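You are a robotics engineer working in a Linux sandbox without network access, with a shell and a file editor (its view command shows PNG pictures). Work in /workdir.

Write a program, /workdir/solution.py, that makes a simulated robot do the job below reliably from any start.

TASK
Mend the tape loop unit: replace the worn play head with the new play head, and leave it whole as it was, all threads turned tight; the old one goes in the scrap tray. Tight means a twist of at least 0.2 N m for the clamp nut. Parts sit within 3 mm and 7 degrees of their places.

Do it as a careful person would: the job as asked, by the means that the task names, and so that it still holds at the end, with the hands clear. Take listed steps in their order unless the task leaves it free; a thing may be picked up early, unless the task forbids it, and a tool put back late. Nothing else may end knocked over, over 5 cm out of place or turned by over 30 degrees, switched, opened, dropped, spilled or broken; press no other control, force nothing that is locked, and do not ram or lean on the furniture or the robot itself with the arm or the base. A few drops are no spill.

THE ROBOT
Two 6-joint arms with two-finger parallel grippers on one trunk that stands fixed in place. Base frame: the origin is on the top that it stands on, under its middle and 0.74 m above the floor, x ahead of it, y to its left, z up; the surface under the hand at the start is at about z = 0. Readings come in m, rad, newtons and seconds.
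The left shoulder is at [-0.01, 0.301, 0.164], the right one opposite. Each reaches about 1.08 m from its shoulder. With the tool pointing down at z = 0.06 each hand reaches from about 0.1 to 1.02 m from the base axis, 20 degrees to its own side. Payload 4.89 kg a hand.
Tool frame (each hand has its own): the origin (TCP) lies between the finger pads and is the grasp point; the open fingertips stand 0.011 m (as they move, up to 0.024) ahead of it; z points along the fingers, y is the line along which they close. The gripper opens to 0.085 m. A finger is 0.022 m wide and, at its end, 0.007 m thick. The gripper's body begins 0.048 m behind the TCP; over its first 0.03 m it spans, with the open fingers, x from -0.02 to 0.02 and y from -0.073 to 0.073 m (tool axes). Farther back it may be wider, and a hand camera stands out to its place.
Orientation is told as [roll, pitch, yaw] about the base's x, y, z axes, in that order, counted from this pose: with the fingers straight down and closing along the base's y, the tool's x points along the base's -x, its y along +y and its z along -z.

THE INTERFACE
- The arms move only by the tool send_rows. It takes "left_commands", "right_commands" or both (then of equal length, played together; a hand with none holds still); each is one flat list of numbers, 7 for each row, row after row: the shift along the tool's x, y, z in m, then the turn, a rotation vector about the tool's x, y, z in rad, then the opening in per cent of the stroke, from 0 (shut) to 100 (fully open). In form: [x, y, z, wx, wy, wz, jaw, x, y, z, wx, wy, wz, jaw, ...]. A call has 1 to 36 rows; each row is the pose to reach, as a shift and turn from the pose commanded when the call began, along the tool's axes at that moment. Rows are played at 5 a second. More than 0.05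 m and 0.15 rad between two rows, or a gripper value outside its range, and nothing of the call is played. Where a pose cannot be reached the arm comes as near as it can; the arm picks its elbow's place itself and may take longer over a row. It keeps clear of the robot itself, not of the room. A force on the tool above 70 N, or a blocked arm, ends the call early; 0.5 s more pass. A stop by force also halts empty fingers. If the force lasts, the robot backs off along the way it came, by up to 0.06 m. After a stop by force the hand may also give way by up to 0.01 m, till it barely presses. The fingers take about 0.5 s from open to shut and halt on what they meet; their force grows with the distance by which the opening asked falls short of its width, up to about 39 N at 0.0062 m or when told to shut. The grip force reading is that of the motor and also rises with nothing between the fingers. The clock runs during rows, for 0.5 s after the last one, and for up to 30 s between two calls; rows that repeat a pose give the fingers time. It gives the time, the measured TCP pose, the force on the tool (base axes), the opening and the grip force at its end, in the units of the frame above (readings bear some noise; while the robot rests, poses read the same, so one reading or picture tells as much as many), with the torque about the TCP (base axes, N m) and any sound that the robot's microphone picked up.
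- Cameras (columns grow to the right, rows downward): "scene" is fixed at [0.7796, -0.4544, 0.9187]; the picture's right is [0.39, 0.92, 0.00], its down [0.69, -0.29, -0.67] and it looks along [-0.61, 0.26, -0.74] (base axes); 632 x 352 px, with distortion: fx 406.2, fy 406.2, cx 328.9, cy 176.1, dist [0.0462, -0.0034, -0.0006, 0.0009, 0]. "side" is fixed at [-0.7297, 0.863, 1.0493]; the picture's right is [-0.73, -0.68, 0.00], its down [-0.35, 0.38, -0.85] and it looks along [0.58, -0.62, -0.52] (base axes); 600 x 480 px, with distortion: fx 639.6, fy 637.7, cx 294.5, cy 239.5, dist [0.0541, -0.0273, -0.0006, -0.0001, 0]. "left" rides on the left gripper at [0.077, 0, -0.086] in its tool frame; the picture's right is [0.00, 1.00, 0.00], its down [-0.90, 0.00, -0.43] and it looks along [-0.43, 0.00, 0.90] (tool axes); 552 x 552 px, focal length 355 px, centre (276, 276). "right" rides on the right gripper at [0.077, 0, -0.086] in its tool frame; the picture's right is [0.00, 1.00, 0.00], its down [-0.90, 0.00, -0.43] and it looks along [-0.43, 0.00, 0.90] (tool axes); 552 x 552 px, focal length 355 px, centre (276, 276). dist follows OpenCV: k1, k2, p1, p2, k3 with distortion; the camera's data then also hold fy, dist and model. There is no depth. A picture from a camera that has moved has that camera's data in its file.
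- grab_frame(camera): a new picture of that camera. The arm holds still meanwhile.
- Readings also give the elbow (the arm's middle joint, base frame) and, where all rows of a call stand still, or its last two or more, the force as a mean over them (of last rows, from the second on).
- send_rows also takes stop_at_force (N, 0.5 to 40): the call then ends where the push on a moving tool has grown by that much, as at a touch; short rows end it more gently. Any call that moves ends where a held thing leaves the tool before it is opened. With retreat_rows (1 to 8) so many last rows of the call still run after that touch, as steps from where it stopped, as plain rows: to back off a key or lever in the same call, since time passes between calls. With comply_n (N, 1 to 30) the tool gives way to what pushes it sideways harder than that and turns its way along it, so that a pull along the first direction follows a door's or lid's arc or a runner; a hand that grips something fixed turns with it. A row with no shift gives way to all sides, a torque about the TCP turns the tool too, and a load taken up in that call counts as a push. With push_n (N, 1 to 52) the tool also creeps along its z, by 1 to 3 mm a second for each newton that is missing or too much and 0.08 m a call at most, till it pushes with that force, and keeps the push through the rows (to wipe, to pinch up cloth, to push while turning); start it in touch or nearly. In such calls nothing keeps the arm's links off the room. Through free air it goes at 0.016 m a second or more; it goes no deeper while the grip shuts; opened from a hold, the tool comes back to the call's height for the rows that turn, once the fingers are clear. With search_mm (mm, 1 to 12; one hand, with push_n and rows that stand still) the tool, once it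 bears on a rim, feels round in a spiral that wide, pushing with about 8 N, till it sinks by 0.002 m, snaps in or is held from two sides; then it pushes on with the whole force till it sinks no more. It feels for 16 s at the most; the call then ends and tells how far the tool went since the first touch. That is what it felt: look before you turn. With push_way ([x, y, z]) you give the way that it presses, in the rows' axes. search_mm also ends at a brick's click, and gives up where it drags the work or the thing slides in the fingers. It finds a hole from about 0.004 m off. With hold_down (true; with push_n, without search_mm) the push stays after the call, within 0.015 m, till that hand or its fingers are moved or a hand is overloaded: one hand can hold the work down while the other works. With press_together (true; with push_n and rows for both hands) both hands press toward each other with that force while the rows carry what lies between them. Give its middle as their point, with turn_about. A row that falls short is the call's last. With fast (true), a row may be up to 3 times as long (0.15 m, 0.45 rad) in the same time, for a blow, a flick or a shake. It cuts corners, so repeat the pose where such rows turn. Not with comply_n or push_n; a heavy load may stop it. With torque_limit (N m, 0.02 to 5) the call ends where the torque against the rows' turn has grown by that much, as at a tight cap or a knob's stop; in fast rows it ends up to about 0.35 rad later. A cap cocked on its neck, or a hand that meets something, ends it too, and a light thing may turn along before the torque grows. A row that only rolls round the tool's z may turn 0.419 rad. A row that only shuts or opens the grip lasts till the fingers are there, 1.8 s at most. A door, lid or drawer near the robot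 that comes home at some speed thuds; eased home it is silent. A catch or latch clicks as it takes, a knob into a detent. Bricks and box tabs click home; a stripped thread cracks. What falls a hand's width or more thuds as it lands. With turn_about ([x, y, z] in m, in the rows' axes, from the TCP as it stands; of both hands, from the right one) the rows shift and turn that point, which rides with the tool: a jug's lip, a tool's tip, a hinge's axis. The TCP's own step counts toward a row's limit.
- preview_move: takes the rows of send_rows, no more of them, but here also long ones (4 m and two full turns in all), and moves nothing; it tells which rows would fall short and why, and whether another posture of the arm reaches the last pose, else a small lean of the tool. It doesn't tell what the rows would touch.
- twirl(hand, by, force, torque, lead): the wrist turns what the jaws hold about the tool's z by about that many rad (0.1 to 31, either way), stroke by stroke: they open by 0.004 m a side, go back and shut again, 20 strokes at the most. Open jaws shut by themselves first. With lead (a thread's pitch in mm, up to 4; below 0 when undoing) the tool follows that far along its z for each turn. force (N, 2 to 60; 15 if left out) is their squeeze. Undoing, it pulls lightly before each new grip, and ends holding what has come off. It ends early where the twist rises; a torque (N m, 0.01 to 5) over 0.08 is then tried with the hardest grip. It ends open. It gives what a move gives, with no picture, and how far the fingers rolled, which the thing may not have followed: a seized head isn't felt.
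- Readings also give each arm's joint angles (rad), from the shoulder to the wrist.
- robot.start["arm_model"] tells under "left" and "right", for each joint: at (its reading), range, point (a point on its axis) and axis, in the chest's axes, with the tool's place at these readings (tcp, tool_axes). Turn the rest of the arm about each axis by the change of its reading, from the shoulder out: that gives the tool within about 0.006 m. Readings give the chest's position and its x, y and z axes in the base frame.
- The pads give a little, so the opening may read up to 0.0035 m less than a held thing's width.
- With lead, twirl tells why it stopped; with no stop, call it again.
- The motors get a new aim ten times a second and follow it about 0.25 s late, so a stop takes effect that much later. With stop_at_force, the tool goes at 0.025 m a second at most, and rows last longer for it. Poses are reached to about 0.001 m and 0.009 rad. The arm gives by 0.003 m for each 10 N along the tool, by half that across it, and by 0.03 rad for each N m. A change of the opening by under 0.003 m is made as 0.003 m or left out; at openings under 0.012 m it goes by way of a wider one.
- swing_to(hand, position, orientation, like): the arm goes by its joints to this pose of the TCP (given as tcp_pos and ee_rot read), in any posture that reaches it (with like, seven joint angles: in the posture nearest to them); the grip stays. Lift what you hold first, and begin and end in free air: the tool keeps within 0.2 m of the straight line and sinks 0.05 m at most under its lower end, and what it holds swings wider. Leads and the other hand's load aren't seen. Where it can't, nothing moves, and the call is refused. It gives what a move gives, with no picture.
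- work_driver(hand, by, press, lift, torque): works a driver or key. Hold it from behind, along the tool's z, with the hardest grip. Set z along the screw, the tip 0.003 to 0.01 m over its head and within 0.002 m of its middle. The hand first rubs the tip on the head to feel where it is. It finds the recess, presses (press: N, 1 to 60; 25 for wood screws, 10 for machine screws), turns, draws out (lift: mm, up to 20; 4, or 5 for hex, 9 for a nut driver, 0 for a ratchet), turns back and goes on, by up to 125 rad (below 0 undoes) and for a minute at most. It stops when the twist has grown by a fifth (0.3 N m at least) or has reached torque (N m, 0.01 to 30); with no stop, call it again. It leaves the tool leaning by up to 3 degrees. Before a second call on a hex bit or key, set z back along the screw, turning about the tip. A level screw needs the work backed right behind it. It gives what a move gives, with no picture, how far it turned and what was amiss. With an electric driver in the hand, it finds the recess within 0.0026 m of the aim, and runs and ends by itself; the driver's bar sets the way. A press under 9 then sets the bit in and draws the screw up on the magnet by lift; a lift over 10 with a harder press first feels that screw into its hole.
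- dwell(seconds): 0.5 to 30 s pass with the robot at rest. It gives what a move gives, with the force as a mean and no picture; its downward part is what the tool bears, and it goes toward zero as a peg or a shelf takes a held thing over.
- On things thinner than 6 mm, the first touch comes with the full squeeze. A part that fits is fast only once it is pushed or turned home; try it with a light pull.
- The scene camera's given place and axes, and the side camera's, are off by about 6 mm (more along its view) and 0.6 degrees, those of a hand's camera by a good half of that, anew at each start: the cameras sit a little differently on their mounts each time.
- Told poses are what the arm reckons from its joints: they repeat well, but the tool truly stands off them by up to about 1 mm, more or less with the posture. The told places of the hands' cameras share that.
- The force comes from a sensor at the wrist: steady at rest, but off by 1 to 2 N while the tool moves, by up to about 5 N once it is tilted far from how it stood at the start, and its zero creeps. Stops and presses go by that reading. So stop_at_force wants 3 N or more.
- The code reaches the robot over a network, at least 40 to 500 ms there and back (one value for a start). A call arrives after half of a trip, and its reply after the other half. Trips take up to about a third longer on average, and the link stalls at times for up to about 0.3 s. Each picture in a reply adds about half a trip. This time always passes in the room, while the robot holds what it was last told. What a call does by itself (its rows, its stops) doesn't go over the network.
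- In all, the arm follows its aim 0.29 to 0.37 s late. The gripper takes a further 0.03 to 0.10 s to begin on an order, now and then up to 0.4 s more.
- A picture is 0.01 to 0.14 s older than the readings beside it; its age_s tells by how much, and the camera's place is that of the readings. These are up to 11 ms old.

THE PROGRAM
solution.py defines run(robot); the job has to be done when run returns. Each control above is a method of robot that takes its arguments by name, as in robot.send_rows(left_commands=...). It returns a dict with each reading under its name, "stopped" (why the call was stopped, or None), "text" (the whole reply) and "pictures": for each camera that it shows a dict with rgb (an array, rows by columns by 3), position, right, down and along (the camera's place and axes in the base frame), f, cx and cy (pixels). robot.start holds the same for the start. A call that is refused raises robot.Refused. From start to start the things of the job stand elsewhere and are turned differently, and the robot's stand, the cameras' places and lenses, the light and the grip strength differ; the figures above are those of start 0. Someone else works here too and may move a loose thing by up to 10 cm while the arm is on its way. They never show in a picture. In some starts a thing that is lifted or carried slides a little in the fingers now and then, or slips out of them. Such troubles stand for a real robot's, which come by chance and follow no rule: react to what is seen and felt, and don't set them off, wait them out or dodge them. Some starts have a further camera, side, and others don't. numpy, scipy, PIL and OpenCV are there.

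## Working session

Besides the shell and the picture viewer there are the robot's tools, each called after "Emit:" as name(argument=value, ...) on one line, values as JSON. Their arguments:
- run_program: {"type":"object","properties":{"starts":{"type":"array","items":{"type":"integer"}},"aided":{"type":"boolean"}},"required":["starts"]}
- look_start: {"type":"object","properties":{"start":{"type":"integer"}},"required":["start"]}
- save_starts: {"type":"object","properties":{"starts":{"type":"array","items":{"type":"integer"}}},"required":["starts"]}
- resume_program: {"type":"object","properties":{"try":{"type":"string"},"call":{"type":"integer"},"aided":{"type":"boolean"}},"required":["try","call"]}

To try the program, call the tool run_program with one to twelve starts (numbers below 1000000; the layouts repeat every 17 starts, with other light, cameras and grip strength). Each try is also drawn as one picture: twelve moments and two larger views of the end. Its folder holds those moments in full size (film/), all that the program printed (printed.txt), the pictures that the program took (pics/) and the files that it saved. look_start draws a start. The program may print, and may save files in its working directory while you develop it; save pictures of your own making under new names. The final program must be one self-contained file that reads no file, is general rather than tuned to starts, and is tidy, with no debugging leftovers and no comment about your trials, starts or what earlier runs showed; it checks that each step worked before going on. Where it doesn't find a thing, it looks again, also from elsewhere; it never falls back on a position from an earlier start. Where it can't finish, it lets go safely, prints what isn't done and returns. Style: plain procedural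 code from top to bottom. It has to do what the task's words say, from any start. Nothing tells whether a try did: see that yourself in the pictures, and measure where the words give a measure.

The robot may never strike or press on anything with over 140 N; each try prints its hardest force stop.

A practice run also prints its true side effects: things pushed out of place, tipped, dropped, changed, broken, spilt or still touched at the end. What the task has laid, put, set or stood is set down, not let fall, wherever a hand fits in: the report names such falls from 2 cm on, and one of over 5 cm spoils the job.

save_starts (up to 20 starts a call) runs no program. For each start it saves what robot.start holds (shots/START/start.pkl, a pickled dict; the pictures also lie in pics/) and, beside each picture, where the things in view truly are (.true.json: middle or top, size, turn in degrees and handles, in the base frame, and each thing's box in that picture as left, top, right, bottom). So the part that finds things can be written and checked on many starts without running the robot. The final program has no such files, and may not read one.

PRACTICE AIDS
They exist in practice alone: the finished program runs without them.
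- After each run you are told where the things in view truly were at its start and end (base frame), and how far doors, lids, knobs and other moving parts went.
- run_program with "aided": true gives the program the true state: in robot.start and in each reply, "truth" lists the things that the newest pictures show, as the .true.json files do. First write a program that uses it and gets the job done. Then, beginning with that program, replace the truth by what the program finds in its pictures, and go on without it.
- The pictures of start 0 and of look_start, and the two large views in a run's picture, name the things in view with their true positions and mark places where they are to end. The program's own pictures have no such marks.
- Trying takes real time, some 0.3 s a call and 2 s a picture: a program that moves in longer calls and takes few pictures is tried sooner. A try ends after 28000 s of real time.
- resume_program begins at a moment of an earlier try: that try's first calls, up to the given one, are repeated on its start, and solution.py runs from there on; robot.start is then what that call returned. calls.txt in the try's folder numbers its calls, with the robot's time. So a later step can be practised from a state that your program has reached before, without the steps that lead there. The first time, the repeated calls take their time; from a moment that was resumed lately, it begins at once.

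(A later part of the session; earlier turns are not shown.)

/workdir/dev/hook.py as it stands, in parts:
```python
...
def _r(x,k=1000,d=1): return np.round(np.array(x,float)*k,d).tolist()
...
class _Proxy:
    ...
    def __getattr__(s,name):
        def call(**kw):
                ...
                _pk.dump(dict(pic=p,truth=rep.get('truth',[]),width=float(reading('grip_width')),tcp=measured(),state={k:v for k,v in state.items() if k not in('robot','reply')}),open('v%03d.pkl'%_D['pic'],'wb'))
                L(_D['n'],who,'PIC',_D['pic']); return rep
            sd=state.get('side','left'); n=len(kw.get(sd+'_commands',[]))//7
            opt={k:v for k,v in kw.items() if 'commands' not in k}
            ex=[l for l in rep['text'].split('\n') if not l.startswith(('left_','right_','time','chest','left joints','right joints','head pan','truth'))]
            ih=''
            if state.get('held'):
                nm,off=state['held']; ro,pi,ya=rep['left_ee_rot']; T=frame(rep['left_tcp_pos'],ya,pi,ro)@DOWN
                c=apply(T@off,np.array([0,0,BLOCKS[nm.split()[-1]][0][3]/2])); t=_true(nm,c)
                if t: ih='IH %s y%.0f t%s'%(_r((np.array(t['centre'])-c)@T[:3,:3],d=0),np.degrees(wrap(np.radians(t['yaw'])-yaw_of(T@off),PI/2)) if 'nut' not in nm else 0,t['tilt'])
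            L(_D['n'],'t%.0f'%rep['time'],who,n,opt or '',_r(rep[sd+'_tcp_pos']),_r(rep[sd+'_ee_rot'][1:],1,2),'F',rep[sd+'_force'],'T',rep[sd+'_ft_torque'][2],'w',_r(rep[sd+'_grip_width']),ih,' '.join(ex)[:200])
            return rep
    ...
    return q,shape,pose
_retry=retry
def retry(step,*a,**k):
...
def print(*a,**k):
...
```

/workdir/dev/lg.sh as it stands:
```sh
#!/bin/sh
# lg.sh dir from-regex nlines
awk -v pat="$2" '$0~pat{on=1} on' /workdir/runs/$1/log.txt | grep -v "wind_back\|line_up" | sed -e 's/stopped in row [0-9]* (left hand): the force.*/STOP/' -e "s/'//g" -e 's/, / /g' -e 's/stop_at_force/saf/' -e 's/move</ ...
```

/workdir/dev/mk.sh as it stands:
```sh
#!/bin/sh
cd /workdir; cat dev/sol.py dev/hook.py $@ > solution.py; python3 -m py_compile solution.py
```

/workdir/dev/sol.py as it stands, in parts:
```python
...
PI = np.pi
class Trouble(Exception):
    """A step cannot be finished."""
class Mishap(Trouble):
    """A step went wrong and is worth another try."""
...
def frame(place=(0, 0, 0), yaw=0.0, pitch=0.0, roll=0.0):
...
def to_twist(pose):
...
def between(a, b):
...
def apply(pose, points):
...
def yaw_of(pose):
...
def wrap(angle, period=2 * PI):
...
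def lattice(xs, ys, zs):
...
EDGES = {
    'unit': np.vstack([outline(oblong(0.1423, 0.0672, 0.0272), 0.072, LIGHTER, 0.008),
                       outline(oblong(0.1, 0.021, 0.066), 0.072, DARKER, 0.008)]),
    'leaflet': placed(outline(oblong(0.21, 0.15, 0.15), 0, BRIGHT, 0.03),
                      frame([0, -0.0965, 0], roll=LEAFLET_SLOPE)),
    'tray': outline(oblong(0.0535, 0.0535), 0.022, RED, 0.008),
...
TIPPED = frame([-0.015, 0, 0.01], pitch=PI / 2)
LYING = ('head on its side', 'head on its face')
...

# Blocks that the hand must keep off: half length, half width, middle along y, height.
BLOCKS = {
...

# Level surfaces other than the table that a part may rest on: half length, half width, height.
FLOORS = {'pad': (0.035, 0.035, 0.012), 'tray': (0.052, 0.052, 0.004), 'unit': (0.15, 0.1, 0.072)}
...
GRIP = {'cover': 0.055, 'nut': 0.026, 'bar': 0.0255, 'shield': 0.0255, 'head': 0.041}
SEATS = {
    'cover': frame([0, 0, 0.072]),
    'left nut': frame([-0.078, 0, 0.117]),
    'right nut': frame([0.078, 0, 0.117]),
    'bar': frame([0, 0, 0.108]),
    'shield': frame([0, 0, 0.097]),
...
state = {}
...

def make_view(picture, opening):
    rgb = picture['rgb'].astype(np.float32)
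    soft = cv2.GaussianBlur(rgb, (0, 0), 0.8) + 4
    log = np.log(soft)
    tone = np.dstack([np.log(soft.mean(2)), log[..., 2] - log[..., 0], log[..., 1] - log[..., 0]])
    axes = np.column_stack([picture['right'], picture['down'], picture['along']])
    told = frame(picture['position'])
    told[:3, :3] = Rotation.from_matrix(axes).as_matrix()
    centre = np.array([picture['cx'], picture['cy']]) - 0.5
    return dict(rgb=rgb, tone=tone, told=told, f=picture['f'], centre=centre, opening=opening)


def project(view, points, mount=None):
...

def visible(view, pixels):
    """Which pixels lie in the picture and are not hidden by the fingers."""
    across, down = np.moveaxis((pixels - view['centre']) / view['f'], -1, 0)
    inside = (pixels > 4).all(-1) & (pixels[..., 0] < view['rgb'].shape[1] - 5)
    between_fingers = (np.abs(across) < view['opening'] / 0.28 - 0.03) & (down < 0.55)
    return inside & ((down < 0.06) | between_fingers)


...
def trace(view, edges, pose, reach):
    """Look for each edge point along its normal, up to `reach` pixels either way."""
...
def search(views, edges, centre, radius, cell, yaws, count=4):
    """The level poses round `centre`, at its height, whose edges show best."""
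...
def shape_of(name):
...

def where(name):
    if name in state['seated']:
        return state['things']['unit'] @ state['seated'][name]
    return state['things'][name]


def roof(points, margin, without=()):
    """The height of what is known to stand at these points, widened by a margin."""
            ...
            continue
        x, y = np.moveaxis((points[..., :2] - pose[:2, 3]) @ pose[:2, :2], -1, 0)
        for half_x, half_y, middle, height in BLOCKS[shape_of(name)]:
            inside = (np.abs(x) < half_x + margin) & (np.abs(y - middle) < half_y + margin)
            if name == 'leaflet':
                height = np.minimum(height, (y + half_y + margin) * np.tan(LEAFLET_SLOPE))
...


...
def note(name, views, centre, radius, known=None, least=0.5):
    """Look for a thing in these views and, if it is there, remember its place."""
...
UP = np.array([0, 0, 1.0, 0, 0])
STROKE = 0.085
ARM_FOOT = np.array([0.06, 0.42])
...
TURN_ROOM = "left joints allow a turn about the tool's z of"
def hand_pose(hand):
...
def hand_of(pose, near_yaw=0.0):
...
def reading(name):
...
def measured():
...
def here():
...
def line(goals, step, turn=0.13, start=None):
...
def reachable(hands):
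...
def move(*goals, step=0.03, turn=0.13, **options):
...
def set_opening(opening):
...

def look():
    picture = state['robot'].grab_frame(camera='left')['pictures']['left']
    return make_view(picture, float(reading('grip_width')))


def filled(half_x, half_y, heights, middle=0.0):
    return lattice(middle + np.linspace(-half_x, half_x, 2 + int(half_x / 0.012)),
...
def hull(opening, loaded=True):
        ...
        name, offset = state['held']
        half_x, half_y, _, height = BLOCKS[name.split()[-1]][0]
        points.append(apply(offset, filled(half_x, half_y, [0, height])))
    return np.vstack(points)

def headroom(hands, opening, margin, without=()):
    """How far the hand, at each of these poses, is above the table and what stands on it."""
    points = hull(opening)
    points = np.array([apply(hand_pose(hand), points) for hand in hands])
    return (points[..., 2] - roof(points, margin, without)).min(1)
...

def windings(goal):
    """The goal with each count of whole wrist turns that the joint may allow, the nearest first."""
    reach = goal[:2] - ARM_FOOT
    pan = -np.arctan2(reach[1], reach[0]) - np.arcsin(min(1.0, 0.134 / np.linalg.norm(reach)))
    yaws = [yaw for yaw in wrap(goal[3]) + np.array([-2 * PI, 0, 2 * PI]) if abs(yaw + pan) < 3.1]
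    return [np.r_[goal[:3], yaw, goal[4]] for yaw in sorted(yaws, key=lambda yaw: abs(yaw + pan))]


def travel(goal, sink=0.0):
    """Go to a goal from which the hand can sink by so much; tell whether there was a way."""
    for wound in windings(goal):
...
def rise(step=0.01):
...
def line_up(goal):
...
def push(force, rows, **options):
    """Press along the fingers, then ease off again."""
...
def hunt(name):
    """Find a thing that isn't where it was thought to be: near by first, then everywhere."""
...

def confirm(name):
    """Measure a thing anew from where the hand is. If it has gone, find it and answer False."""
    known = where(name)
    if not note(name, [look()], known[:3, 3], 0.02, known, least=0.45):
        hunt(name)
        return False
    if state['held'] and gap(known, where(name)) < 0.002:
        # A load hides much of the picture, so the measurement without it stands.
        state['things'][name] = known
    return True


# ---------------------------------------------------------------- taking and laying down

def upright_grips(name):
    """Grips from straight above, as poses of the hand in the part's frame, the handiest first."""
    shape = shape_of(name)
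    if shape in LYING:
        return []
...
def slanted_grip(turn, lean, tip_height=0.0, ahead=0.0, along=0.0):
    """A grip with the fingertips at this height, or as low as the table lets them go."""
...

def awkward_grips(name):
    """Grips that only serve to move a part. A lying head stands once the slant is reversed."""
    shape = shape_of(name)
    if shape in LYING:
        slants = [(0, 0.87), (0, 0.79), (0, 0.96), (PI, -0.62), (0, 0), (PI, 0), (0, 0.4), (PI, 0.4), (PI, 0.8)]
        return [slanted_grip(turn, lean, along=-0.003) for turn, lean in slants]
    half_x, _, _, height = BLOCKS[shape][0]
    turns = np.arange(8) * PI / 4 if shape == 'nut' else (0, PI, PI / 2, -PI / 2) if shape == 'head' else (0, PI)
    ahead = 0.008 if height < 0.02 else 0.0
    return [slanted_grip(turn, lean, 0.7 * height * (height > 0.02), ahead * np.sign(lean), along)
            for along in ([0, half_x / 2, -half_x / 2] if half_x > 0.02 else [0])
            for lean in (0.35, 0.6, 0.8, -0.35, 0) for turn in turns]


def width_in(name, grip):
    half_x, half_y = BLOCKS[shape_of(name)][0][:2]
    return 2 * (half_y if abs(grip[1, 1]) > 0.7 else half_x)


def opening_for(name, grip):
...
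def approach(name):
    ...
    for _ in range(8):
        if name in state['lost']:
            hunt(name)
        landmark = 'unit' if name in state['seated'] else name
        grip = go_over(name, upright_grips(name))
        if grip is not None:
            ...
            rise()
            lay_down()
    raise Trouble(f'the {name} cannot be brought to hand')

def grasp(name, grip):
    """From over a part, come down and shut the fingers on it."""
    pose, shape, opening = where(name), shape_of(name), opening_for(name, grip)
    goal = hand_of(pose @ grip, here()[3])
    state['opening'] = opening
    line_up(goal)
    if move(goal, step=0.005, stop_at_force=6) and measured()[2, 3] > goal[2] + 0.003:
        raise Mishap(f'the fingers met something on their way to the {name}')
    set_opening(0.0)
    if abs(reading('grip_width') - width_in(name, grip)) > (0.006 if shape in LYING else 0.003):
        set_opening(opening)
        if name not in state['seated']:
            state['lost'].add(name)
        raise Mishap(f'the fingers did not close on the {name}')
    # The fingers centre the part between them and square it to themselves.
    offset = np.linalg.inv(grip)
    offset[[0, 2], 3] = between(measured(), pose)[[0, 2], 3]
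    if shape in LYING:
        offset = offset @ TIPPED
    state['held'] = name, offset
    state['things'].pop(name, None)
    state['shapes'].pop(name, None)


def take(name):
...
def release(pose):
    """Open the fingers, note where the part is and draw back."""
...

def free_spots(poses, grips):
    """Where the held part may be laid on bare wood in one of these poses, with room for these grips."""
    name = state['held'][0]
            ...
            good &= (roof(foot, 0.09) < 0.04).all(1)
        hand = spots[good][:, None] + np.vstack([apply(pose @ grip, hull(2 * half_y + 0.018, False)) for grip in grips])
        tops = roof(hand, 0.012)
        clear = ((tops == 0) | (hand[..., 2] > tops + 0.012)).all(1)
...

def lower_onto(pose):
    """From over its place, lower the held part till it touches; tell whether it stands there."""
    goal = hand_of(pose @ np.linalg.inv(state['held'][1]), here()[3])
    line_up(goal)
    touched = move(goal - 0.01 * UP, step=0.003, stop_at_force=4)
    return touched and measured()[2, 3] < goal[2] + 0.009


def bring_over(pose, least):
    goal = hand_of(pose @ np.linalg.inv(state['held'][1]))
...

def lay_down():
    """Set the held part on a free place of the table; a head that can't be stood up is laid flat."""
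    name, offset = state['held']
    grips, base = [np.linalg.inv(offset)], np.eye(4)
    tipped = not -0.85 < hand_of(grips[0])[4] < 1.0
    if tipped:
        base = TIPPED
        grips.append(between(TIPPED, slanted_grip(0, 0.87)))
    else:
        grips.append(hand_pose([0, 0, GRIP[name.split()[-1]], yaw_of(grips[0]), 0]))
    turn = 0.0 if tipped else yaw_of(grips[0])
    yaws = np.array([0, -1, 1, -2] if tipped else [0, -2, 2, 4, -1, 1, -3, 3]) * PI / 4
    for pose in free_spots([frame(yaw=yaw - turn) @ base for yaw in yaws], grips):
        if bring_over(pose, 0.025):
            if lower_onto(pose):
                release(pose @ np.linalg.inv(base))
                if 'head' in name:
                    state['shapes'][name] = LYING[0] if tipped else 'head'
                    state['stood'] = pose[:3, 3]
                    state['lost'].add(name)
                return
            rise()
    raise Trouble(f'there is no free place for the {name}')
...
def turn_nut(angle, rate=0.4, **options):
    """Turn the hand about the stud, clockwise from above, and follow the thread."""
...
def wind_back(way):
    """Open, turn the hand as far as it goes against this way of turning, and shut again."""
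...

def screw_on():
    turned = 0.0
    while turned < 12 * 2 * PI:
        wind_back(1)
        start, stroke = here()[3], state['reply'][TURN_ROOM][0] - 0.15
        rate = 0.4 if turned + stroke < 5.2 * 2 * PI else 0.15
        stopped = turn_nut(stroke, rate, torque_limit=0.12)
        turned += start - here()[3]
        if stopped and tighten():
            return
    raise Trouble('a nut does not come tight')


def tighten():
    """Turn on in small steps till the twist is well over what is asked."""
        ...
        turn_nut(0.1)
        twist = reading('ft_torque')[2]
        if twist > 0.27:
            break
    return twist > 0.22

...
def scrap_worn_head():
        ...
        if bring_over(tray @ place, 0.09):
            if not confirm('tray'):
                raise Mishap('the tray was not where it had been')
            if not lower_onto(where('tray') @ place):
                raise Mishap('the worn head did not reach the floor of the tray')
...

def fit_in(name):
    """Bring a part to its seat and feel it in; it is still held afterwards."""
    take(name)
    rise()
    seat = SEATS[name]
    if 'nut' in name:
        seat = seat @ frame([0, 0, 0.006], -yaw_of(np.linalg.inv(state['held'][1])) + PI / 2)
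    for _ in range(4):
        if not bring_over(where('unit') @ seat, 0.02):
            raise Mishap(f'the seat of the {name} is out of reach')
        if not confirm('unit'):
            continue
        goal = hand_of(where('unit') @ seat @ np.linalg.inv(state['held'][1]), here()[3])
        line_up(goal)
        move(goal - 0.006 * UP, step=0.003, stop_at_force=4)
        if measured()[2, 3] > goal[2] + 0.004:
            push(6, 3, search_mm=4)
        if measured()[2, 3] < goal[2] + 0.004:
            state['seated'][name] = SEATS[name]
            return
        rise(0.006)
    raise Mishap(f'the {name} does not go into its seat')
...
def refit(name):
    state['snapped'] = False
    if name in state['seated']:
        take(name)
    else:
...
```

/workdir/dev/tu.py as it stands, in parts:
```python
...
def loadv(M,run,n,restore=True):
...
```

View /workdir/start0/pics/000_scene.png

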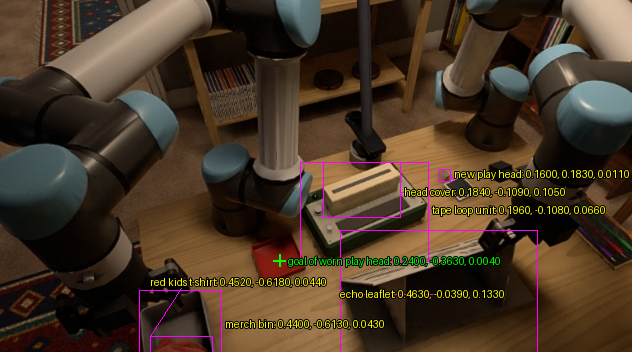

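```bash
cd /workdir; for f in runs/005_start0 runs/010_start0; do echo "--- $f"; grep -n -B6 -A3 "left the tool" $f/printed.txt | cut -c1-230 | head -30; done; sh dev/lg.sh 015_start11 "STEP refit cover" 22 200
```

```text
--- runs/005_start0
25-l move at [183.7, -108.1, 203.0] err [-0.3, 0.9, 0.0] [-4.0, 2.0, -2.0] F [0.0, -0.3, -0.8] T [0.07, -0.01, -0.01] w 0.0432 0.1 t 316.6  
26-l move at [183.7, -108.3, 132.9] err [-0.3, 0.7, -0.1] [-4.0, 2.0, -2.0] F [0.1, 0.5, -0.3] T [-0.07, -0.01, 0.01] w 0.0432 0.0 t 318.4  
27-l move at [183.6, -108.3, 133.2] err [-0.4, 0.7, 0.2] [-7.0, 2.0, -2.0] F [-0.8, 0.5, 0.7] T [-0.11, -0.02, -0.01] w 0.018 39.1 t 320.2  
28-l move at [183.8, -108.7, 134.1] err [-0.2, 0.3, -2.9] [4.0, 4.0, -2.0] F [0.3, -3.2, -8.2] T [0.16, -0.07, 0.01] w 0.018 38.9 t 321.5  
29-l move at [183.7, -108.5, 135.8] err [-0.3, 0.5, -5.2] [4.0, 4.0, -0.0] F [0.1, -8.1, -14.1] T [0.15, -0.07, 0.05] w 0.018 38.5 t 322.5  
30-l move at [183.8, -108.6, 139.5] err [-0.2, 0.4, -11.5] [-2.0, 5.0, -0.0] F [1.4, -11.1, -29.6] T [-0.11, -0.13, 0.04] w 0.018 38.9 t 323.9  
31:l move at [183.9, -108.3, 171.0] err [-0.1, 0.7, 0.0] [-5.0, 2.0, -2.0] F [-0.6, 0.1, -0.4] T [0.0, -0.09, -0.01] w 0.0 30.9 t 325.3 stopped in row 4 (left hand): the held thing left the tool; the commanded pose is now the meas
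32-l move at [184.0, -107.9, 191.4] err [0.1, 0.4, 0.4] [2.0, 0.0, -0.0] F [0.0, 0.0, -0.1] T [0.02, -0.02, -0.02] w 0.0 31.3 t 326.9  
33-    TRUE head shield [0.183, -0.108, 0.103] [0.097, 0.029, 0.011] -86.0 0 [0.097, 0.108]
34-    TRUE clamp bar [0.183, -0.108, 0.113] [0.178, 0.018, 0.009] -86.0 0 [0.108, 0.117]
--
45-l move at [184.5, -109.6, 203.0] err [0.5, -0.6, 0.0] [-2.0, -4.0, -3.0] F [-0.6, 0.3, -0.9] T [-0.03, -0.09, -0.01] w 0.0512 0.0 t 348.6  
46-l move at [184.3, -109.7, 119.4] err [0.3, -0.7, -0.6] [0.0, -2.0, -2.0] F [-0.3, 0.3, -0.3] T [-0.02, -0.04, 0.02] w 0.0512 0.0 t 350.8  
47-l move at [184.2, -109.6, 119.3] err [0.2, -0.6, -0.7] [0.0, -2.0, -2.0] F [-0.4, 0.2, -0.2] T [0.0, -0.06, 0.01] w 0.0288 38.9 t 352.6  
48-l move at [184.0, -109.2, 119.7] err [0.0, -0.2, -4.3] [4.0, 2.0, -2.0] F [-0.3, 0.3, -9.2] T [-0.16, -0.01, 0.06] w 0.0288 38.5 t 353.9  
49-l move at [184.0, -108.8, 119.9] err [0.0, 0.2, -8.1] [4.0, 2.0, -0.0] F [1.7, -3.9, -23.3] T [-0.19, -0.02, 0.01] w 0.0288 38.3 t 354.9  
50-l move at [184.0, -107.3, 122.1] err [0.0, 1.7, -15.9] [9.0, 4.0, -4.0] F [0.4, 1.7, -43.5] T [0.11, 0.02, 0.0] w 0.0288 38.6 t 356.3  
51:l move at [185.1, -110.5, 155.7] err [1.1, -1.5, -2.3] [-4.0, -7.0, 4.0] F [-0.1, 0.1, 0.0] T [0.01, -0.01, -0.02] w 0.0 31.2 t 357.5 stopped in row 4 (left hand): the held thing left the tool; the commanded pose is now the mea
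52-l move at [185.0, -110.1, 185.1] err [-0.1, 0.4, -0.6] [3.0, 2.0, 1.0] F [0.2, -0.2, 0.2] T [0.03, 0.02, 0.0] w 0.0 31.7 t 359.5  
53-    TRUE erase head [0.177, -0.072, 0.091] [0.018, 0.022, 0.03] -86.0 0 [0.076, 0.106]
54-    TRUE new play head [0.16, 0.183, 0.011] [0.018, 0.022, 0.03] -86.0 90 [-0.001, 0.023]
--- runs/010_start0
28-l mv [186.9, -144.4, 115.8] err [0.0, 0.0, 0.0] [0, 0, 0] F [-0.2, 0.3, -0.2] T [-0.05, -0.04, -0.01] w 0.0288 0.1 t 406.6 
29-l mv [186.8, -144.2, 176.3] err [-0.1, 0.2, 0.5] [0, -2, 0] F [0.1, -0.1, -0.3] T [0.02, 0.0, -0.01] w 0.0288 0.2 t 407.9 
30-    TRUE worn play head [0.187, -0.144, 0.091] [0.018, 0.022, 0.03] -86.0 0 [0.076, 0.106]
31-l mv [530.5, 239.9, 80.9] err [0.5, 0.4, 0.9] [2, -2, 2] F [-0.4, -0.2, 0.0] T [0.04, -0.07, 0.03] w 0.0468 0.0 t 412.3 
32-l mv [530.2, 239.9, 23.7] err [0.2, 0.4, 0.3] [2, -2, 2] F [-0.3, -0.1, -0.4] T [0.02, -0.06, 0.02] w 0.0468 0.0 t 414.1 
33-l mv [530.2, 239.9, 23.8] err [0.2, 0.4, 0.4] [2, -2, 2] F [-0.6, 0.0, 0.2] T [0.01, -0.09, 0.02] w 0.0288 38.8 t 415.2 
34:l mv [525.7, 238.5, 199.4] err [342.1, 347.7, 59.4] [0, -5, 1477] F [-0.5, -0.1, 0.2] T [0.04, -0.07, -0.03] w 0.0 30.3 t 416.9 ['stopped in row 5 (left hand): the held thing left the tool; the commanded pose is now the measure
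35-l mv [199.1, -93.7, 119.9] err [15.5, 15.5, 2.9] [2, 0, -2] F [-0.2, 0.3, -0.5] T [-0.02, -0.07, 0.0] w 0.0 30.4 t 453.1 ["stopped in row 16 (left hand): the force on the tool changed by as much as was asked; the commanded pose
36-x 0.002 l mv [198.9, -91.1, 120.6] err [-0.1, 0.6, 0.7] [-2, 0, 2] F [1.0, -0.7, -0.2] T [0.02, -0.08, 0.02] w 0.0 30.2 t 454.5 
37-x 0.004 l mv [198.6, -88.8, 120.4] err [-0.2, 0.9, 0.5] [-2, 1, 2] F [0.2, -0.3, -0.2] T [0.06, -0.04, 0.02] w 0.0 29.8 t 455.9 
==== STEP refit cover t 733.5
332 t738 travel<go_over<approach 16  [649.5 342 108.8] [-0 -1.56] F [-0.2 -0.7 0] T 0 w 85.1  
333 look<confirm<approach PIC 37
   FIND cover r 0.02 q 0.99 cover [651.3 340 0] -90.2 ERR [1.3 0] -0.2 tilt 0 0.0s
335 t743 grasp<take 11 {saf: 6} [650.9 340 54.8] [0 -1.58] F [0.1 0.3 0.3] T 0.02 w 82  
336 t745 set_opening<grasp<take 1  [650.8 339.8 55.4] [0 -1.58] F [0.4 0 -0.3] T 0.04 w 52.4  
337 t746 rise<fit_in 3  [650.6 339.7 75.5] [0 -1.58] F [0.7 0.1 -1.3] T 0.01 w 52.4 IH [0 -1 18] y0 t0 
339 t755 travel<bring_over<fit_in 36  [185.7 33.6 212.4] [-0 -1.56] F [0.5 0.3 -1.3] T 0.01 w 52.4 IH [0 -1 17] y0 t0 
340 t756 travel<bring_over<fit_in 1  [185.9 34 212.4] [-0 -1.56] F [0.3 0.1 -1] T 0.01 w 52.4 IH [-0 0 17] y0 t0 
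341 look<confirm<fit_in PIC 38
   FIND unit r 0.02 q 0.43 unit [186.2 33.7 0] -88.9 ERR [0.2 -0.1] 0.1 tilt 0 0.1s
343 t758 travel<look_at<hunt 6  [175.1 60.8 250.1] [0.2 -1.2] F [1 0.3 -1.3] T 0.04 w 52.4 IH [0 -0 18] y1 t12 
344 look<look_at<hunt PIC 39
346 t762 travel<look_at<hunt 10  [158.4 42.4 250.2] [0.2 -0.3] F [0.4 0.3 -1.1] T 0.06 w 52.4 IH [1 -0 17] y0 t12 
347 look<look_at<hunt PIC 40
   FIND unit r 0.22 q 0.39 unit [15.1 -180.4 0] -89.5 ERR [-170.9 -214.3] -0.5 tilt 0 0.2s
349 t767 survey<hunt<confirm 16  [550.8 351.2 419] [0.3 0] F [-0.2 0.1 -1.2] T 0.03 w 52.4 IH [0 -0 18] y1 t17 
350 look<survey<hunt PIC 41
352 t770 survey<hunt<confirm 6  [359 329.8 419.5] [0.2 -0] F [0.8 -0.2 -0.6] T 0.02 w 52.4 IH [-0 0 17] y0 t12 
353 look<survey<hunt PIC 42
355 t773 survey<hunt<confirm 9  [299.5 -0.7 420.2] [0.15 0] F [-0.1 0.5 -0.8] T 0.04 w 52.4 IH [0 -0 18] y0 t9 
356 look<survey<hunt PIC 43
```

```bash
cd /workdir; sh dev/lg.sh 014_start4 "STEP refit shield" 16 170;  sh dev/lg.sh 014_start7 "STEP refit shield" 16 170; python3 - <<'E'
import re,glob
for f in sorted(glob.glob('runs/01[45]*/log.txt')):
    out=[];step='';mx={}
    for l in open(f):
        if l.startswith('==== STEP'): step=' '.join(l.split()[2:-2])
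        m=re.search(r'IH \[(.*?)\] y(\S+) t(\S+)',l)
        if m and 'turn_nut' not in l and 'wind' not in l and 'screw' not in l:
            v=[float(x) for x in m[1].split(',')]; mx[step]=max(mx.get(step,0),v[2])
    print(f[5:17],[int(v) for v in mx.values()])
E
```

```text
==== STEP refit shield t 410.4
210 t414 travel<go_over<take 16  [300.6 519.8 76.1] [-0 0] F [-0.4 -0.5 -0.4] T 0 w 85  
211 look<confirm<take PIC 23
   FIND shield r 0.02 q 0.69 shield [299.6 519.5 0] -0.5 ERR [-0.4 -0.5] -0.5 tilt 0 0.0s
213 t419 take<fit_in 11 {saf: 5} [300.4 519 25.8] [-0 -0.01] F [0 -0.1 -0.1] T 0.01 w 46.1  
214 t420 set_opening<take<fit_in 1  [299.9 519.4 25.9] [0 -0.01] F [0.1 0.2 0.7] T 0 w 28.8  
215 t421 rise<fit_in 3  [299.9 519.3 46.5] [0 -0.01] F [0 -0.5 -0.7] T -0.02 w 28.8 IH [1 -0 0] y0 t0 
217 t427 travel<bring_over<fit_in 27  [205.3 123.1 182.8] [0 -1.5] F [0 0.7 -0.4] T -0.01 w 28.8 IH [1 -0 0] y-0 t0 
218 look<confirm<fit_in PIC 24
   FIND unit r 0.02 q 0.70 unit [205.7 128.4 0] -85.9 ERR [-0.4 4.3] 0.1 tilt 0 0.0s
220 t433 fit_in<refit 22 {saf: 4} [205.2 127.3 131.9] [-0 -1.5] F [-0.5 0.1 1.3] T 0.01 w 28.8 IH [0 -0 0] y-0 t0 STOP
221 t451 fit_in<refit 3 {push_n: 6 search_mm: 4} [207.1 131.2 129.8] [-0.03 -1.55] F [-0.1 0.6 4.5] T 0 w 28.8 IH [0 0 0] y-0 t3 the left tool went since the first touch:
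222 t452 fit_in<refit 5 {saf: 4} [207.2 131.2 129.2] [-0.03 -1.55] F [-0.5 -0.2 -0.4] T -0.01 w 28.8 IH [0 -0 -0] y0 t4 STOP
223 t454 rise<fit_in 10  [207.1 131.1 185] [-0.02 -1.55] F [-0.2 -0.2 -1] T 0 w 28.8 IH [1 -0 1] y-0 t3 
225 t456 travel<bring_over<fit_in 4  [205.6 128.1 183.3] [0 -1.5] F [-0.1 0.3 -1.2] T -0.02 w 28.8 IH [1 1 -0] y0 t2 
226 look<confirm<fit_in PIC 25
==== STEP refit shield t 465.7
245 t470 travel<go_over<take 18  [309.2 510.8 74.3] [0 -0] F [-0.1 -1 0.1] T -0.01 w 85.3  
246 look<confirm<take PIC 29
   FIND shield r 0.02 q 0.80 shield [311.1 510.7 0] -0.4 ERR [0.1 -0.3] -0.4 tilt 0 0.0s
248 t474 take<fit_in 10 {saf: 5} [311.5 510.1 25.5] [-0 -0] F [-0.1 0.2 -0.4] T -0.02 w 46.4  
249 t475 set_opening<take<fit_in 1  [311.6 510.3 25.7] [-0 -0] F [-0.4 0.1 0] T -0.01 w 28.7  
250 t477 rise<fit_in 3  [311.3 509.9 45.8] [-0 -0] F [-0.8 -0.7 -1.5] T -0.02 w 28.7 IH [-0 0 -0] y0 t0 
252 t483 travel<bring_over<fit_in 28  [158.6 87.7 182.1] [-0 -1.45] F [0.1 -0.7 -0.7] T -0.03 w 28.7 IH [-0 0 4] y-0 t0 
253 look<confirm<fit_in PIC 30
   FIND unit r 0.02 q 0.66 unit [159.3 93.1 0] -83 ERR [-0.8 4.6] -0 tilt 0 0.0s
255 t488 fit_in<refit 22 {saf: 4} [159.1 92 135.7] [0 -1.45] F [-0.1 -0.4 0.5] T 0 w 28.7 IH [-1 -0 5] y-0 t0 STOP
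   !!MOVED erase head [0.156 0.124 0.091] -83 0 -> [0.155 0.124 0.092] -84 6
256 t506 fit_in<refit 3 {push_n: 6 search_mm: 4} [155 96.7 134] [-0.03 -1.47] F [0 -0.4 4.3] T -0.03 w 28.7 IH [-1 -0 4] y0 t2 the left tool went since the first touch: [
257 t507 fit_in<refit 6 {saf: 4} [155.3 96.7 133.8] [-0.03 -1.47] F [0.1 -0.2 0.1] T -0.02 w 28.7 IH [-1 -0 4] y0 t3 STOP
   !!MOVED erase head [0.155 0.124 0.092] -84 6 -> [0.156 0.124 0.091] -84 0
258 t509 rise<fit_in 9  [154.7 96.9 184.5] [-0.03 -1.47] F [-0.7 -0.8 -1.3] T -0.03 w 28.7 IH [-1 0 4] y0 t3 
014_start0/l [0]
014_start2/l []
014_start4/l [0, 0, 0, 1, 0, 0, 0, 0, 4, 4]
014_start7/l [2, 0, 1, 0, 0, 0, 0, 0, 5, 0]
015_start0/l []
015_start1/l []
015_start11/ [0, 0, 0, 0, 0, 3, 2, 0, 0, 0, 1, 0, 263]
015_start13/ [0, 0, 0, 0, 0, 0, 0, 1, 0, 0, 1, 0, 1]
015_start2/l []
015_start8/l [0, 0, 0, 0, 0, 1, 0, 0, 0, 0, 0, 0, 1]
```

```bash
cd /workdir; for s in 8 11 13; do echo "-- $s"; grep -E "tighten|torque_limit" runs/015_start$s/log.txt | sed -e 's/.*turn_nut<//' -e 's/stopped in row.*/STOP/' | awk '{t="";for(i=1;i<=NF;i++) if($i=="T") t=$(i+1); printf "%s%s%s ", ($1~/^tighten/?"t":($1~/^screw/?"S":"w")), t, ($NF=="STOP"?"!":"")} END{print ""}'; done; ls runs/015_start11; cat runs/015_start11/report.txt 2>/dev/null | head -30
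```

```text
-- 8
S0.02 S0.02 S0.02 S0.03 S0.0 S0.03 S0.02 S-0.15! t0.28 S0.02 S0.03 S0.03 S0.02 S0.03 S0.03 S0.03 S-0.16! t0.29 
-- 11
S0.03 S0.04 S0.03 S0.04 S0.04 S0.05 S0.03 S-0.13! t0.21 t0.28 S0.02 S0.02 S0.04 S0.03 S0.03 S0.03 S0.0 S-0.14! t0.24 t0.22 t0.01 t0.06 t0.35 
-- 13
S0.03 S0.04 S0.01 S0.03 S0.02 S0.04 S0.05 S-0.11! t0.25 t0.31 S0.06 S0.03 S0.03 S0.05 S0.02 S0.04 S0.0 S-0.19! t0.2 t0.36 
calls.txt
film
film.png
log.txt
pics
printed.txt
solution.py
v001.pkl
v001.png
v002.pkl
v002.png
v003.pkl
v003.png
v004.pkl
v004.png
v005.pkl
v005.png
v006.pkl
v006.png
v007.pkl
v007.png
v008.pkl
v008.png
v009.pkl
v009.png
v010.pkl
v010.png
v011.pkl
v011.png
v012.pkl
v012.png
v013.pkl
v013.png
v014.pkl
v014.png
v015.pkl
v015.png
v016.pkl
v016.png
v017.pkl
v017.png
v018.pkl
v018.png
v019.pkl
v019.png
v020.pkl
v020.png
v021.pkl
v021.png
v022.pkl
v022.png
v023.pkl
v023.png
v024.pkl
v024.png
v025.pkl
v025.png
v026.pkl
v026.png
v027.pkl
v027.png
v028.pkl
v028.png
v029.pkl
v029.png
v030.pkl
v030.png
v031.pkl
v031.png
v032.pkl
v032.png
v033.pkl
v033.png
v034.pkl
v034.png
v035.pkl
v035.png
v036.pkl
v036.png
v037.pkl
v037.png
v038.pkl
v038.png
v039.pkl
v039.png
v040.pkl
v040.png
v041.pkl
v041.png
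v042.pkl
v042.png
v043.pkl
v043.png
v044.pkl
v044.png
v045.pkl
v045.png
v046.pkl
v046.png
v047.pkl
v047.png
v048.pkl
v048.png
v049.pkl
v049.png
v050.pkl
v050.png
v051.pkl
v051.png
v052.pkl
v052.png
v053.pkl
v053.png
v054.pkl
v054.png
v055.pkl
v055.png
v056.pkl
v056.png
v057.pkl
v057.png
v058.pkl
v058.png
v059.pkl
v059.png
v060.pkl
v060.png
v061.pkl
v061.png
v062.pkl
v062.png
v063.pkl
v063.png
v064.pkl
v064.png
v065.pkl
v065.png
v066.pkl
v066.png
v067.pkl
v067.png
```

```bash
cd /workdir; cp dev/sol.py dev/sol_015.py; python3 - <<'E'
import re
s=open('dev/sol.py').read()
def rep(a,b,n=1):
    global s
    assert s.count(a)==n,(s.count(a),a)
    s=s.replace(a,b)
def func(name,new):
    global s
    m=re.search(r'^def %s\(.*?(?=^\S)'%name,s+'\nX',re.S|re.M)
    m=re.search(r'^def %s\([^\n]*\n(?:(?:[ ]+[^\n]*)?\n)*'%name,s,re.M)
    assert m,name
    s=s[:m.start()]+new.strip('\n')+'\n\n\n'+s[m.end():]

rep(s[s.index("# Blocks that the hand must keep off"):s.index("# Level surfaces other")],'''# Blocks that the hand must keep off: half length, half width, height, middle along x and y.
BLOCKS = {
    'unit': [(0.15, 0.09, 0.074, 0, 0.012), (0.135, 0.045, 0.092, 0, 0.03),
             (0.055, 0.01, 0.088, 0.075, -0.052), (0.1, 0.026, 0.137, 0, 0)],
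    'leaflet': [(0.21, 0.0965, 0.265, 0, 0)],
    'tray': [(0.055, 0.055, 0.022, 0, 0)],
    'pad': [(0.035, 0.035, 0.012, 0, 0)],
    'cover': [(0.0985, 0.026, 0.065, 0, 0)],
    'nut': [(0.0125, 0.0125, 0.013, 0, 0)],
    'bar': [(0.089, 0.009, 0.009, 0, 0)],
    'shield': [(0.0485, 0.0145, 0.011, 0, 0)],
    'head': [(0.011, 0.009, 0.03, 0, 0)],
    'head on its side': [(0.015, 0.011, 0.018, 0, 0)],
    'head on its face': [(0.015, 0.009, 0.022, 0, 0)],
}

''')
func('make_view','''
def make_view(picture, opening, load=None):
    """A picture with its camera, and the part of it that fingers and load leave free."""
    rgb = picture['rgb'].astype(np.float32)
    soft = cv2.GaussianBlur(rgb, (0, 0), 0.8) + 4
    log = np.log(soft)
    tone = np.dstack([np.log(soft.mean(2)), log[..., 2] - log[..., 0], log[..., 1] - log[..., 0]])
    axes = np.column_stack([picture['right'], picture['down'], picture['along']])
    told = frame(picture['position'])
    told[:3, :3] = Rotation.from_matrix(axes).as_matrix()
    centre = np.array([picture['cx'], picture['cy']]) - 0.5
    down, across = (np.indices(rgb.shape[:2]) - centre[::-1, None, None]) / picture['f']
    free = (down < 0.06) | ((np.abs(across) < opening / 0.28 - 0.03) & (down < 0.55))
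    free = np.pad(free[5:-5, 5:-5], 5).astype(np.uint8)
    view = dict(rgb=rgb, tone=tone, told=told, f=picture['f'], centre=centre, free=free)
    if load is not None:
        corners = cv2.convexHull(project(view, load).clip(-5000, 5000).astype(np.int32))
        cv2.fillConvexPoly(free, corners, 0)
        cv2.polylines(free, [corners], True, 0, 16)
    return view
''')
func('visible','''
def visible(view, pixels):
    cells = np.clip(pixels + 0.5, 0, np.array(view['free'].shape[::-1]) - 1).astype(int)
    return view['free'][cells[..., 1], cells[..., 0]] > 0
''')
rep('''def where(name):''','''def size_of(name):
    """Half length, half width and height."""
    return BLOCKS[shape_of(name)][0][:3]


def where(name):''')
rep('''        for half_x, half_y, middle, height in BLOCKS[shape_of(name)]:
            inside = (np.abs(x) < half_x + margin) & (np.abs(y - middle) < half_y + margin)
''','''        for half_x, half_y, height, middle_x, middle_y in BLOCKS[shape_of(name)]:
            inside = (np.abs(x - middle_x) < half_x + margin) & (np.abs(y - middle_y) < half_y + margin)
''')
func('look','''
def look():
    picture = state['robot'].grab_frame(camera='left')['pictures']['left']
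    load = apply(measured(), load_points()) if state['held'] else None
    return make_view(picture, float(reading('grip_width')), load)
''')
func('hull','''
def load_points():
    """Points on the held part, in the tool's frame, with some room for it to slide."""
    name, offset = state['held']
    half_x, half_y, height = size_of(name)
    return apply(offset, filled(half_x, half_y, [-0.15 * height, height]))


def hull(opening):
    """Points on the fingers, the gripper, the camera and the wrist, in the tool's frame."""
    return np.vstack([filled(0.011, opening / 2 + 0.008, [0.024]), filled(0.011, opening / 2 + 0.012, [0]),
                      filled(0.014, opening / 2 + 0.033, [-0.017]), filled(0.02, opening / 4 + 0.052, [-0.048]),
                      filled(0.02, 0.07, [-0.075]), filled(0.04, 0.04, [-0.078]),
                      filled(0.022, 0.025, [-0.068], 0.078), filled(0.05, 0.05, [-0.15]),
                      lattice([-0.09, 0, 0.09], [-0.09, 0, 0.09], [-0.21])])
''')
rep('''    points = hull(opening)
''','''    points = np.vstack([hull(opening), load_points()]) if state['held'] else hull(opening)
''')
func('route','''
def wrist_offset(hand):
    """Where the wrist is, seen from above, from the arm's foot."""
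    return hand[:2] + 0.25 * np.sin(hand[4]) * np.array([np.cos(hand[3]), np.sin(hand[3])]) - ARM_FOOT


def route(goal, then=()):
    """Rows to a goal that keep low but clear of everything, or None if the arm can't follow any."""
    start = here()
    step = 0.02 if state['held'] else 0.04
    opening = float(reading('grip_width')) if state['held'] else STROKE
    routes = []
    for via in [None, (0.27, 0.0), (0.27, 0.15), (0.3, 0.3), (0.4, 0.42)]:
        middle = (start + goal) / 2
        if via:
            middle[:2] = via
        hands = np.array([start] + line([middle, goal], step))
        # The arm can't bring its wrist close to its own foot.
        offsets = np.array([wrist_offset(hand) for hand in hands])
        radii, ramp = np.linalg.norm(offsets, axis=1), 0.02 * np.arange(len(hands))
        wanted = np.minimum(0.28, np.minimum(radii[0] + ramp, radii[-1] + ramp[::-1]))
        hands[:, :2] += offsets * np.maximum(wanted / radii - 1, 0)[:, None]
        clear = hands[:, 2] - headroom(hands, opening, 0.025) + 0.02
        if state['held']:
            hands[1:-1, 2] = min(start[2], goal[2])
        heights = np.max([hands[:, 2], clear, np.r_[clear[1:], 0], np.r_[0, clear[:-1]]], 0)
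        hands[:, 2] = np.minimum(np.maximum.accumulate(heights), np.maximum.accumulate(heights[::-1])[::-1])
        length = np.linalg.norm(np.diff(hands[:, :3], axis=0), axis=1).sum()
        routes.append((length + 4 * hands[:, 2].max(), hands))
    for _, hands in sorted(routes, key=lambda entry: entry[0])[:3]:
        rows = line([*hands, goal], 1.2 * step, 0.14)
        if reachable(rows + list(then)):
            return rows
    return None
''')
func('windings','''
def windings(goal):
    """The goal with each count of whole wrist turns that the joint may allow, the nearest first."""
    reach = wrist_offset(goal)
    if np.linalg.norm(reach) < 0.17:
        return []
    pan = -np.arctan2(reach[1], reach[0]) - np.arcsin(0.134 / np.linalg.norm(reach))
    yaws = [yaw for yaw in wrap(goal[3]) + np.array([-2 * PI, 0, 2 * PI]) if abs(yaw + pan) < 3.1]
    return [np.r_[goal[:3], yaw, goal[4]] for yaw in sorted(yaws, key=lambda yaw: abs(yaw + pan))]
''')
func('confirm','''
def confirm(name):
    """Measure a thing anew from where the hand is. If it has gone, find it and answer False."""
    known, view = where(name), look()
    if state['held'] and name == 'unit':
        # The load hides much of the unit, so it is only checked against its last measurement.
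        slack = np.array([0.0005, 0.0005, 0.0003, 0.001, 0.001, 0.003])
        if fit([view], EDGES[name], known, slack, (2, 2))[1] < 0.35:
            state['lost'].add(name)
            raise Mishap('the unit was not where it had been')
    elif not note(name, [view], known[:3, 3], 0.02, known, least=0.45):
        state['lost'].add(name)
        if state['held']:
            raise Mishap(f'the {name} was not where it had been')
        hunt(name)
        return False
    return True
''')
func('awkward_grips','''
def awkward_grips(name):
    """Grips that only serve to move a part. A lying head stands once the slant is reversed."""
    shape = shape_of(name)
    half_x, _, height = size_of(name)
    small = half_x < 0.02
    slants = [(0, 0.87), (0, 0.79), (0, 0.96), (PI, -0.62)] if shape in LYING else []
    slants += [(turn + skew, lean) for skew in ((0, 0.35, -0.35, 0.6, -0.6) if small else (0,))
               for lean in (0, 0.35, 0.6, 0.8, -0.35)
               for turn in ((0, PI, PI / 2, -PI / 2) if small else (0, PI))]
    tip_height = 0.7 * height if shape in ('head', 'cover') else 0.0
    ahead = 0.008 if height < 0.015 else 0.0
    return [slanted_grip(turn, lean, tip_height, ahead * np.sign(lean), along)
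            for along in ([-0.003] if shape in LYING else [0] if small else [0, half_x / 2, -half_x / 2])
            for turn, lean in slants]
''')
func('width_in','''
def width_in(name, grip):
    half_x, half_y, _ = size_of(name)
    return 2 * (half_y if 'nut' in name else half_x * abs(grip[0, 1]) + half_y * abs(grip[1, 1]))
''')
func('grasp','''
def grasp(name, grip):
    """From over a part, come down and shut the fingers on it."""
    pose, shape, opening = where(name), shape_of(name), opening_for(name, grip)
    goal = hand_of(pose @ grip, here()[3])
    state['opening'] = opening
    line_up(goal)
    if move(goal, step=0.005, stop_at_force=6) and measured()[2, 3] > goal[2] + 0.003:
        raise Mishap(f'the fingers met something on their way to the {name}')
    set_opening(0.0)
    # The fingers square the part to themselves and centre it between them.
    skew = frame(yaw=0.0 if shape == 'nut' else wrap(yaw_of(grip), PI / 2))
    grip = between(skew, grip)
    if abs(reading('grip_width') - width_in(name, grip)) > (0.006 if shape in LYING else 0.003):
        set_opening(opening)
        state['lost'].add('unit' if name in state['seated'] else name)
        raise Mishap(f'the fingers did not close on the {name}')
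    offset = np.linalg.inv(grip)
    offset[:3, 3] = between(measured(), pose)[:3, 3] * [1, 0, 1]
    if shape in LYING and abs(grip[1, 1]) > 0.7 and -0.85 < hand_of(np.linalg.inv(offset @ TIPPED))[4] < 1.0:
        offset, state['shapes'][name] = offset @ TIPPED, 'head'
    state['held'] = name, offset
    state['things'].pop(name, None)
''')
rep('''        if name in state['lost']:
            hunt(name)
        landmark = 'unit' if name in state['seated'] else name
''','''        for missing in state['lost'] & {name, 'unit', 'tray'}:
            hunt(missing)
        landmark = 'unit' if name in state['seated'] else name
''')
rep("def free_spots(poses, grips):\n    \"\"\"Where the held part may be laid on bare wood in one of these poses, with room for these grips.\"\"\"",
    "def free_spots(poses, grips):\n    \"\"\"Where the held part may be laid on bare wood, turned like one of these poses, with room for these grips.\"\"\"")
rep('''    half_x, half_y, _, height = BLOCKS[name.split()[-1]][0]
    body =''','''    half_x, half_y, height = size_of(name)
    body =''')
rep('''        hand = spots[good][:, None] + np.vstack([apply(pose @ grip, hull(2 * half_y + 0.018, False)) for grip in grips])
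''','''        hand = np.vstack([apply(pose @ grip, hull(opening_for(name, grip))) for grip in grips])
        hand = spots[good][:, None] + hand
''')
func('lower_onto','''
def lower_onto(pose):
    """From over its place, lower the held part till it touches; tell whether it stands there."""
    name, offset = state['held']
    goal = hand_of(pose @ np.linalg.inv(offset), here()[3])
    line_up(goal)
    touched = move(goal - 0.01 * UP, step=0.003, stop_at_force=4)
    return touched and measured()[2, 3] < goal[2] + max(0.013, 0.45 * size_of(name)[2])
''')
func('lay_down','''
def lay_down():
    """Set the held part on a free place of the table, where it can be taken up again."""
    name, offset = state['held']
    shape, grip = shape_of(name), np.linalg.inv(offset)
    if shape in LYING:
        yaws, next_grip = np.array([0, -1, 1, -2]) * PI / 4, slanted_grip(0, 0.87)
    else:
        yaws = np.array([0, -2, 2, 4, -1, 1, -3, 3]) * PI / 4 - yaw_of(grip)
        turn = yaw_of(grip) if shape == 'nut' else PI * (grip[1, 1] < 0)
        next_grip = hand_pose([0, 0, GRIP[shape], turn, 0])
    for pose in free_spots([frame(yaw=yaw) for yaw in yaws], [grip, next_grip]):
        if bring_over(pose, 0.02):
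            if lower_onto(pose):
                release(pose)
                if 'head' in name:
                    state['stood'] = pose[:3, 3]
                    state['lost'].add(name)
                return
            rise()
    raise Trouble(f'there is no free place for the {name}')
''')
func('screw_on','''
def screw_on():
    turned = 0.0
    for _ in range(15):
        wind_back(1)
        start, stroke = here()[3], state['reply'][TURN_ROOM][0] - 0.15
        rate = 0.4 if turned + stroke < 5.2 * 2 * PI else 0.15
        stopped = turn_nut(stroke, rate, torque_limit=0.12)
        turned += start - here()[3]
        if stopped and tighten():
            return
    raise Trouble('a nut does not come tight')
''')
rep('''        twist = reading('ft_torque')[2]
        if twist > 0.27:
            break
    return twist > 0.22''','''        twist = max(twist, reading('ft_torque')[2])
        if twist > 0.29:
            break
    return twist > 0.25''')
rep('''            if not confirm('tray'):
                raise Mishap('the tray was not where it had been')
''','''            confirm('tray')
''')
func('fit_in','''
def fit_in(name):
    """Bring a part to its seat and feel it in; it is still held afterwards."""
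    take(name)
    rise()
    seat = where('unit') @ SEATS[name]
    if 'nut' in name:
        seat = seat @ frame([0, 0, 0.006], PI / 2 - yaw_of(np.linalg.inv(state['held'][1])))
    if not bring_over(seat, 0.02):
        raise Mishap(f'the seat of the {name} is out of reach')
    confirm('unit')
    goal = hand_of(seat @ np.linalg.inv(state['held'][1]), here()[3])
    line_up(goal)
    touched = move(goal - 0.007 * UP, step=0.003, stop_at_force=4)
    if measured()[2, 3] > goal[2] + 0.004:
        push(6, 3, search_mm=4)
    if not touched or measured()[2, 3] > goal[2] + 0.004:
        state['lost'].add('unit')
        raise Mishap(f'the {name} did not go into its seat')
    state['seated'][name], state['snapped'] = SEATS[name], False
''')
rep('''    state['snapped'] = False
    if name in state['seated']:
        take(name)''','''    if name in state['seated']:
        take(name)''')
open('dev/sol.py','w').write(s)
h=open('dev/hook.py').read()
h=h.replace("BLOCKS[nm.split()[-1]][0][3]/2","size_of(nm)[2]/2")
h=h.replace("_retry=retry","""_fit=fit
def fit(views,edges,start,slack,reaches=(5,3,2,2),mount_slack=0.0):
    r=_fit(views,edges,start,slack,reaches,mount_slack)
    if _tb.extract_stack()[-2].name not in('find',): L('   FIT',_tb.extract_stack()[-2].name,'q %.2f'%r[1],_r(to_twist(between(start,r[0]))))
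    return r
_retry=retry""")
open('dev/hook.py','w').write(h)
E
cat > dev/ed.py <<'E'
import re
class S:
    def __init__(s,f='/workdir/dev/sol.py'): s.f=f; s.s=open(f).read()
    def rep(s,a,b,n=1):
        assert s.s.count(a)==n,(s.s.count(a),a); s.s=s.s.replace(a,b)
    def func(s,name,new):
        m=re.search(r'^def %s\([^\n]*\n(?:(?:[ ]+[^\n]*)?\n)*'%name,s.s,re.M); assert m,name
        s.s=s.s[:m.start()]+(new.strip('\n')+'\n\n\n' if new else '')+s.s[m.end():]
    def save(s): open(s.f,'w').write(s.s.rstrip('\n')+'\n')
E
sh dev/mk.sh; grep -n "BLOCKS\[" dev/sol.py; cat > dev/t9.py <<'E'
from tu import *
import sol as M
from sol import *
for run in ('015_start11','015_start13','015_start8'):
    L=open(f'../runs/{run}/log.txt').read().split('\n'); P=[int(l.split()[-1]) for l in L if 'confirm<fit_in PIC' in l][:7]
    out=[]
    for n in P:
        v=loadv(M,run,n); f=f'/workdir/runs/{run}/v{n:03d}'; d=pickle.load(open(f+'.pkl','rb')); p=dict(d['pic'],rgb=cv2.imread(f+'.png')[:,:,::-1])
        v=make_view(p,d['width'],apply(d['tcp'],load_points())); U=where('unit')
        slack = np.array([0.0005, 0.0005, 0.0003, 0.001, 0.001, 0.003])
        q=[fit([v],EDGES['unit'],U@D,slack,(2,2))[1] for D in (np.eye(4),frame([.02,0,0]),frame([0,.005,0]),frame([0,.02,0]),frame([0.03,-.03,0],.1))]
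        print(run,state['held'][0].ljust(10),np.array(q),trace(v,EDGES['unit'],U,2)['seen'].sum())
E
cd dev; python3 t9.py
```

```text
322:    return BLOCKS[shape_of(name)][0][:3]
338:        for half_x, half_y, height, middle_x, middle_y in BLOCKS[shape_of(name)]:
015_start11 new head   [0.95 0.68 0.19 0.18 0.03] 141
015_start11 shield     [0.96 0.88 0.08 0.05 0.04] 75
015_start11 bar        [0.96 0.88 0.11 0.05 0.03] 77
015_start11 right nut  [0.67 0.49 0.19 0.32 0.06] 36
015_start11 left nut   [0.65 0.41 0.2  0.46 0.04] 36
015_start11 cover      [0.84 0.76 0.04 0.02 0.  ] 42
015_start11 cover      [0.52 0.5  0.08 0.04 0.  ] 42
015_start13 new head   [0.94 0.6  0.25 0.42 0.03] 49
015_start13 shield     [0.96 0.92 0.07 0.04 0.04] 75
015_start13 bar        [0.97 0.92 0.08 0.05 0.04] 77
015_start13 right nut  [0.72 0.54 0.22 0.26 0.05] 37
015_start13 left nut   [0.64 0.4  0.2  0.35 0.07] 36
015_start13 cover      [0.8  0.76 0.02 0.   0.  ] 41
015_start13 cover      [0.82 0.76 0.1  0.04 0.  ] 42
015_start8 new head   [0.83 0.56 0.2  0.63 0.04] 45
015_start8 shield     [0.94 0.86 0.06 0.04 0.04] 75
015_start8 bar        [0.94 0.86 0.07 0.05 0.02] 75
015_start8 right nut  [0.66 0.49 0.17 0.5  0.07] 36
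015_start8 left nut   [0.66 0.44 0.18 0.37 0.03] 35
015_start8 cover      [0.82 0.74 0.   0.02 0.  ] 41
015_start8 cover      [0.82 0.74 0.   0.   0.  ] 41
```

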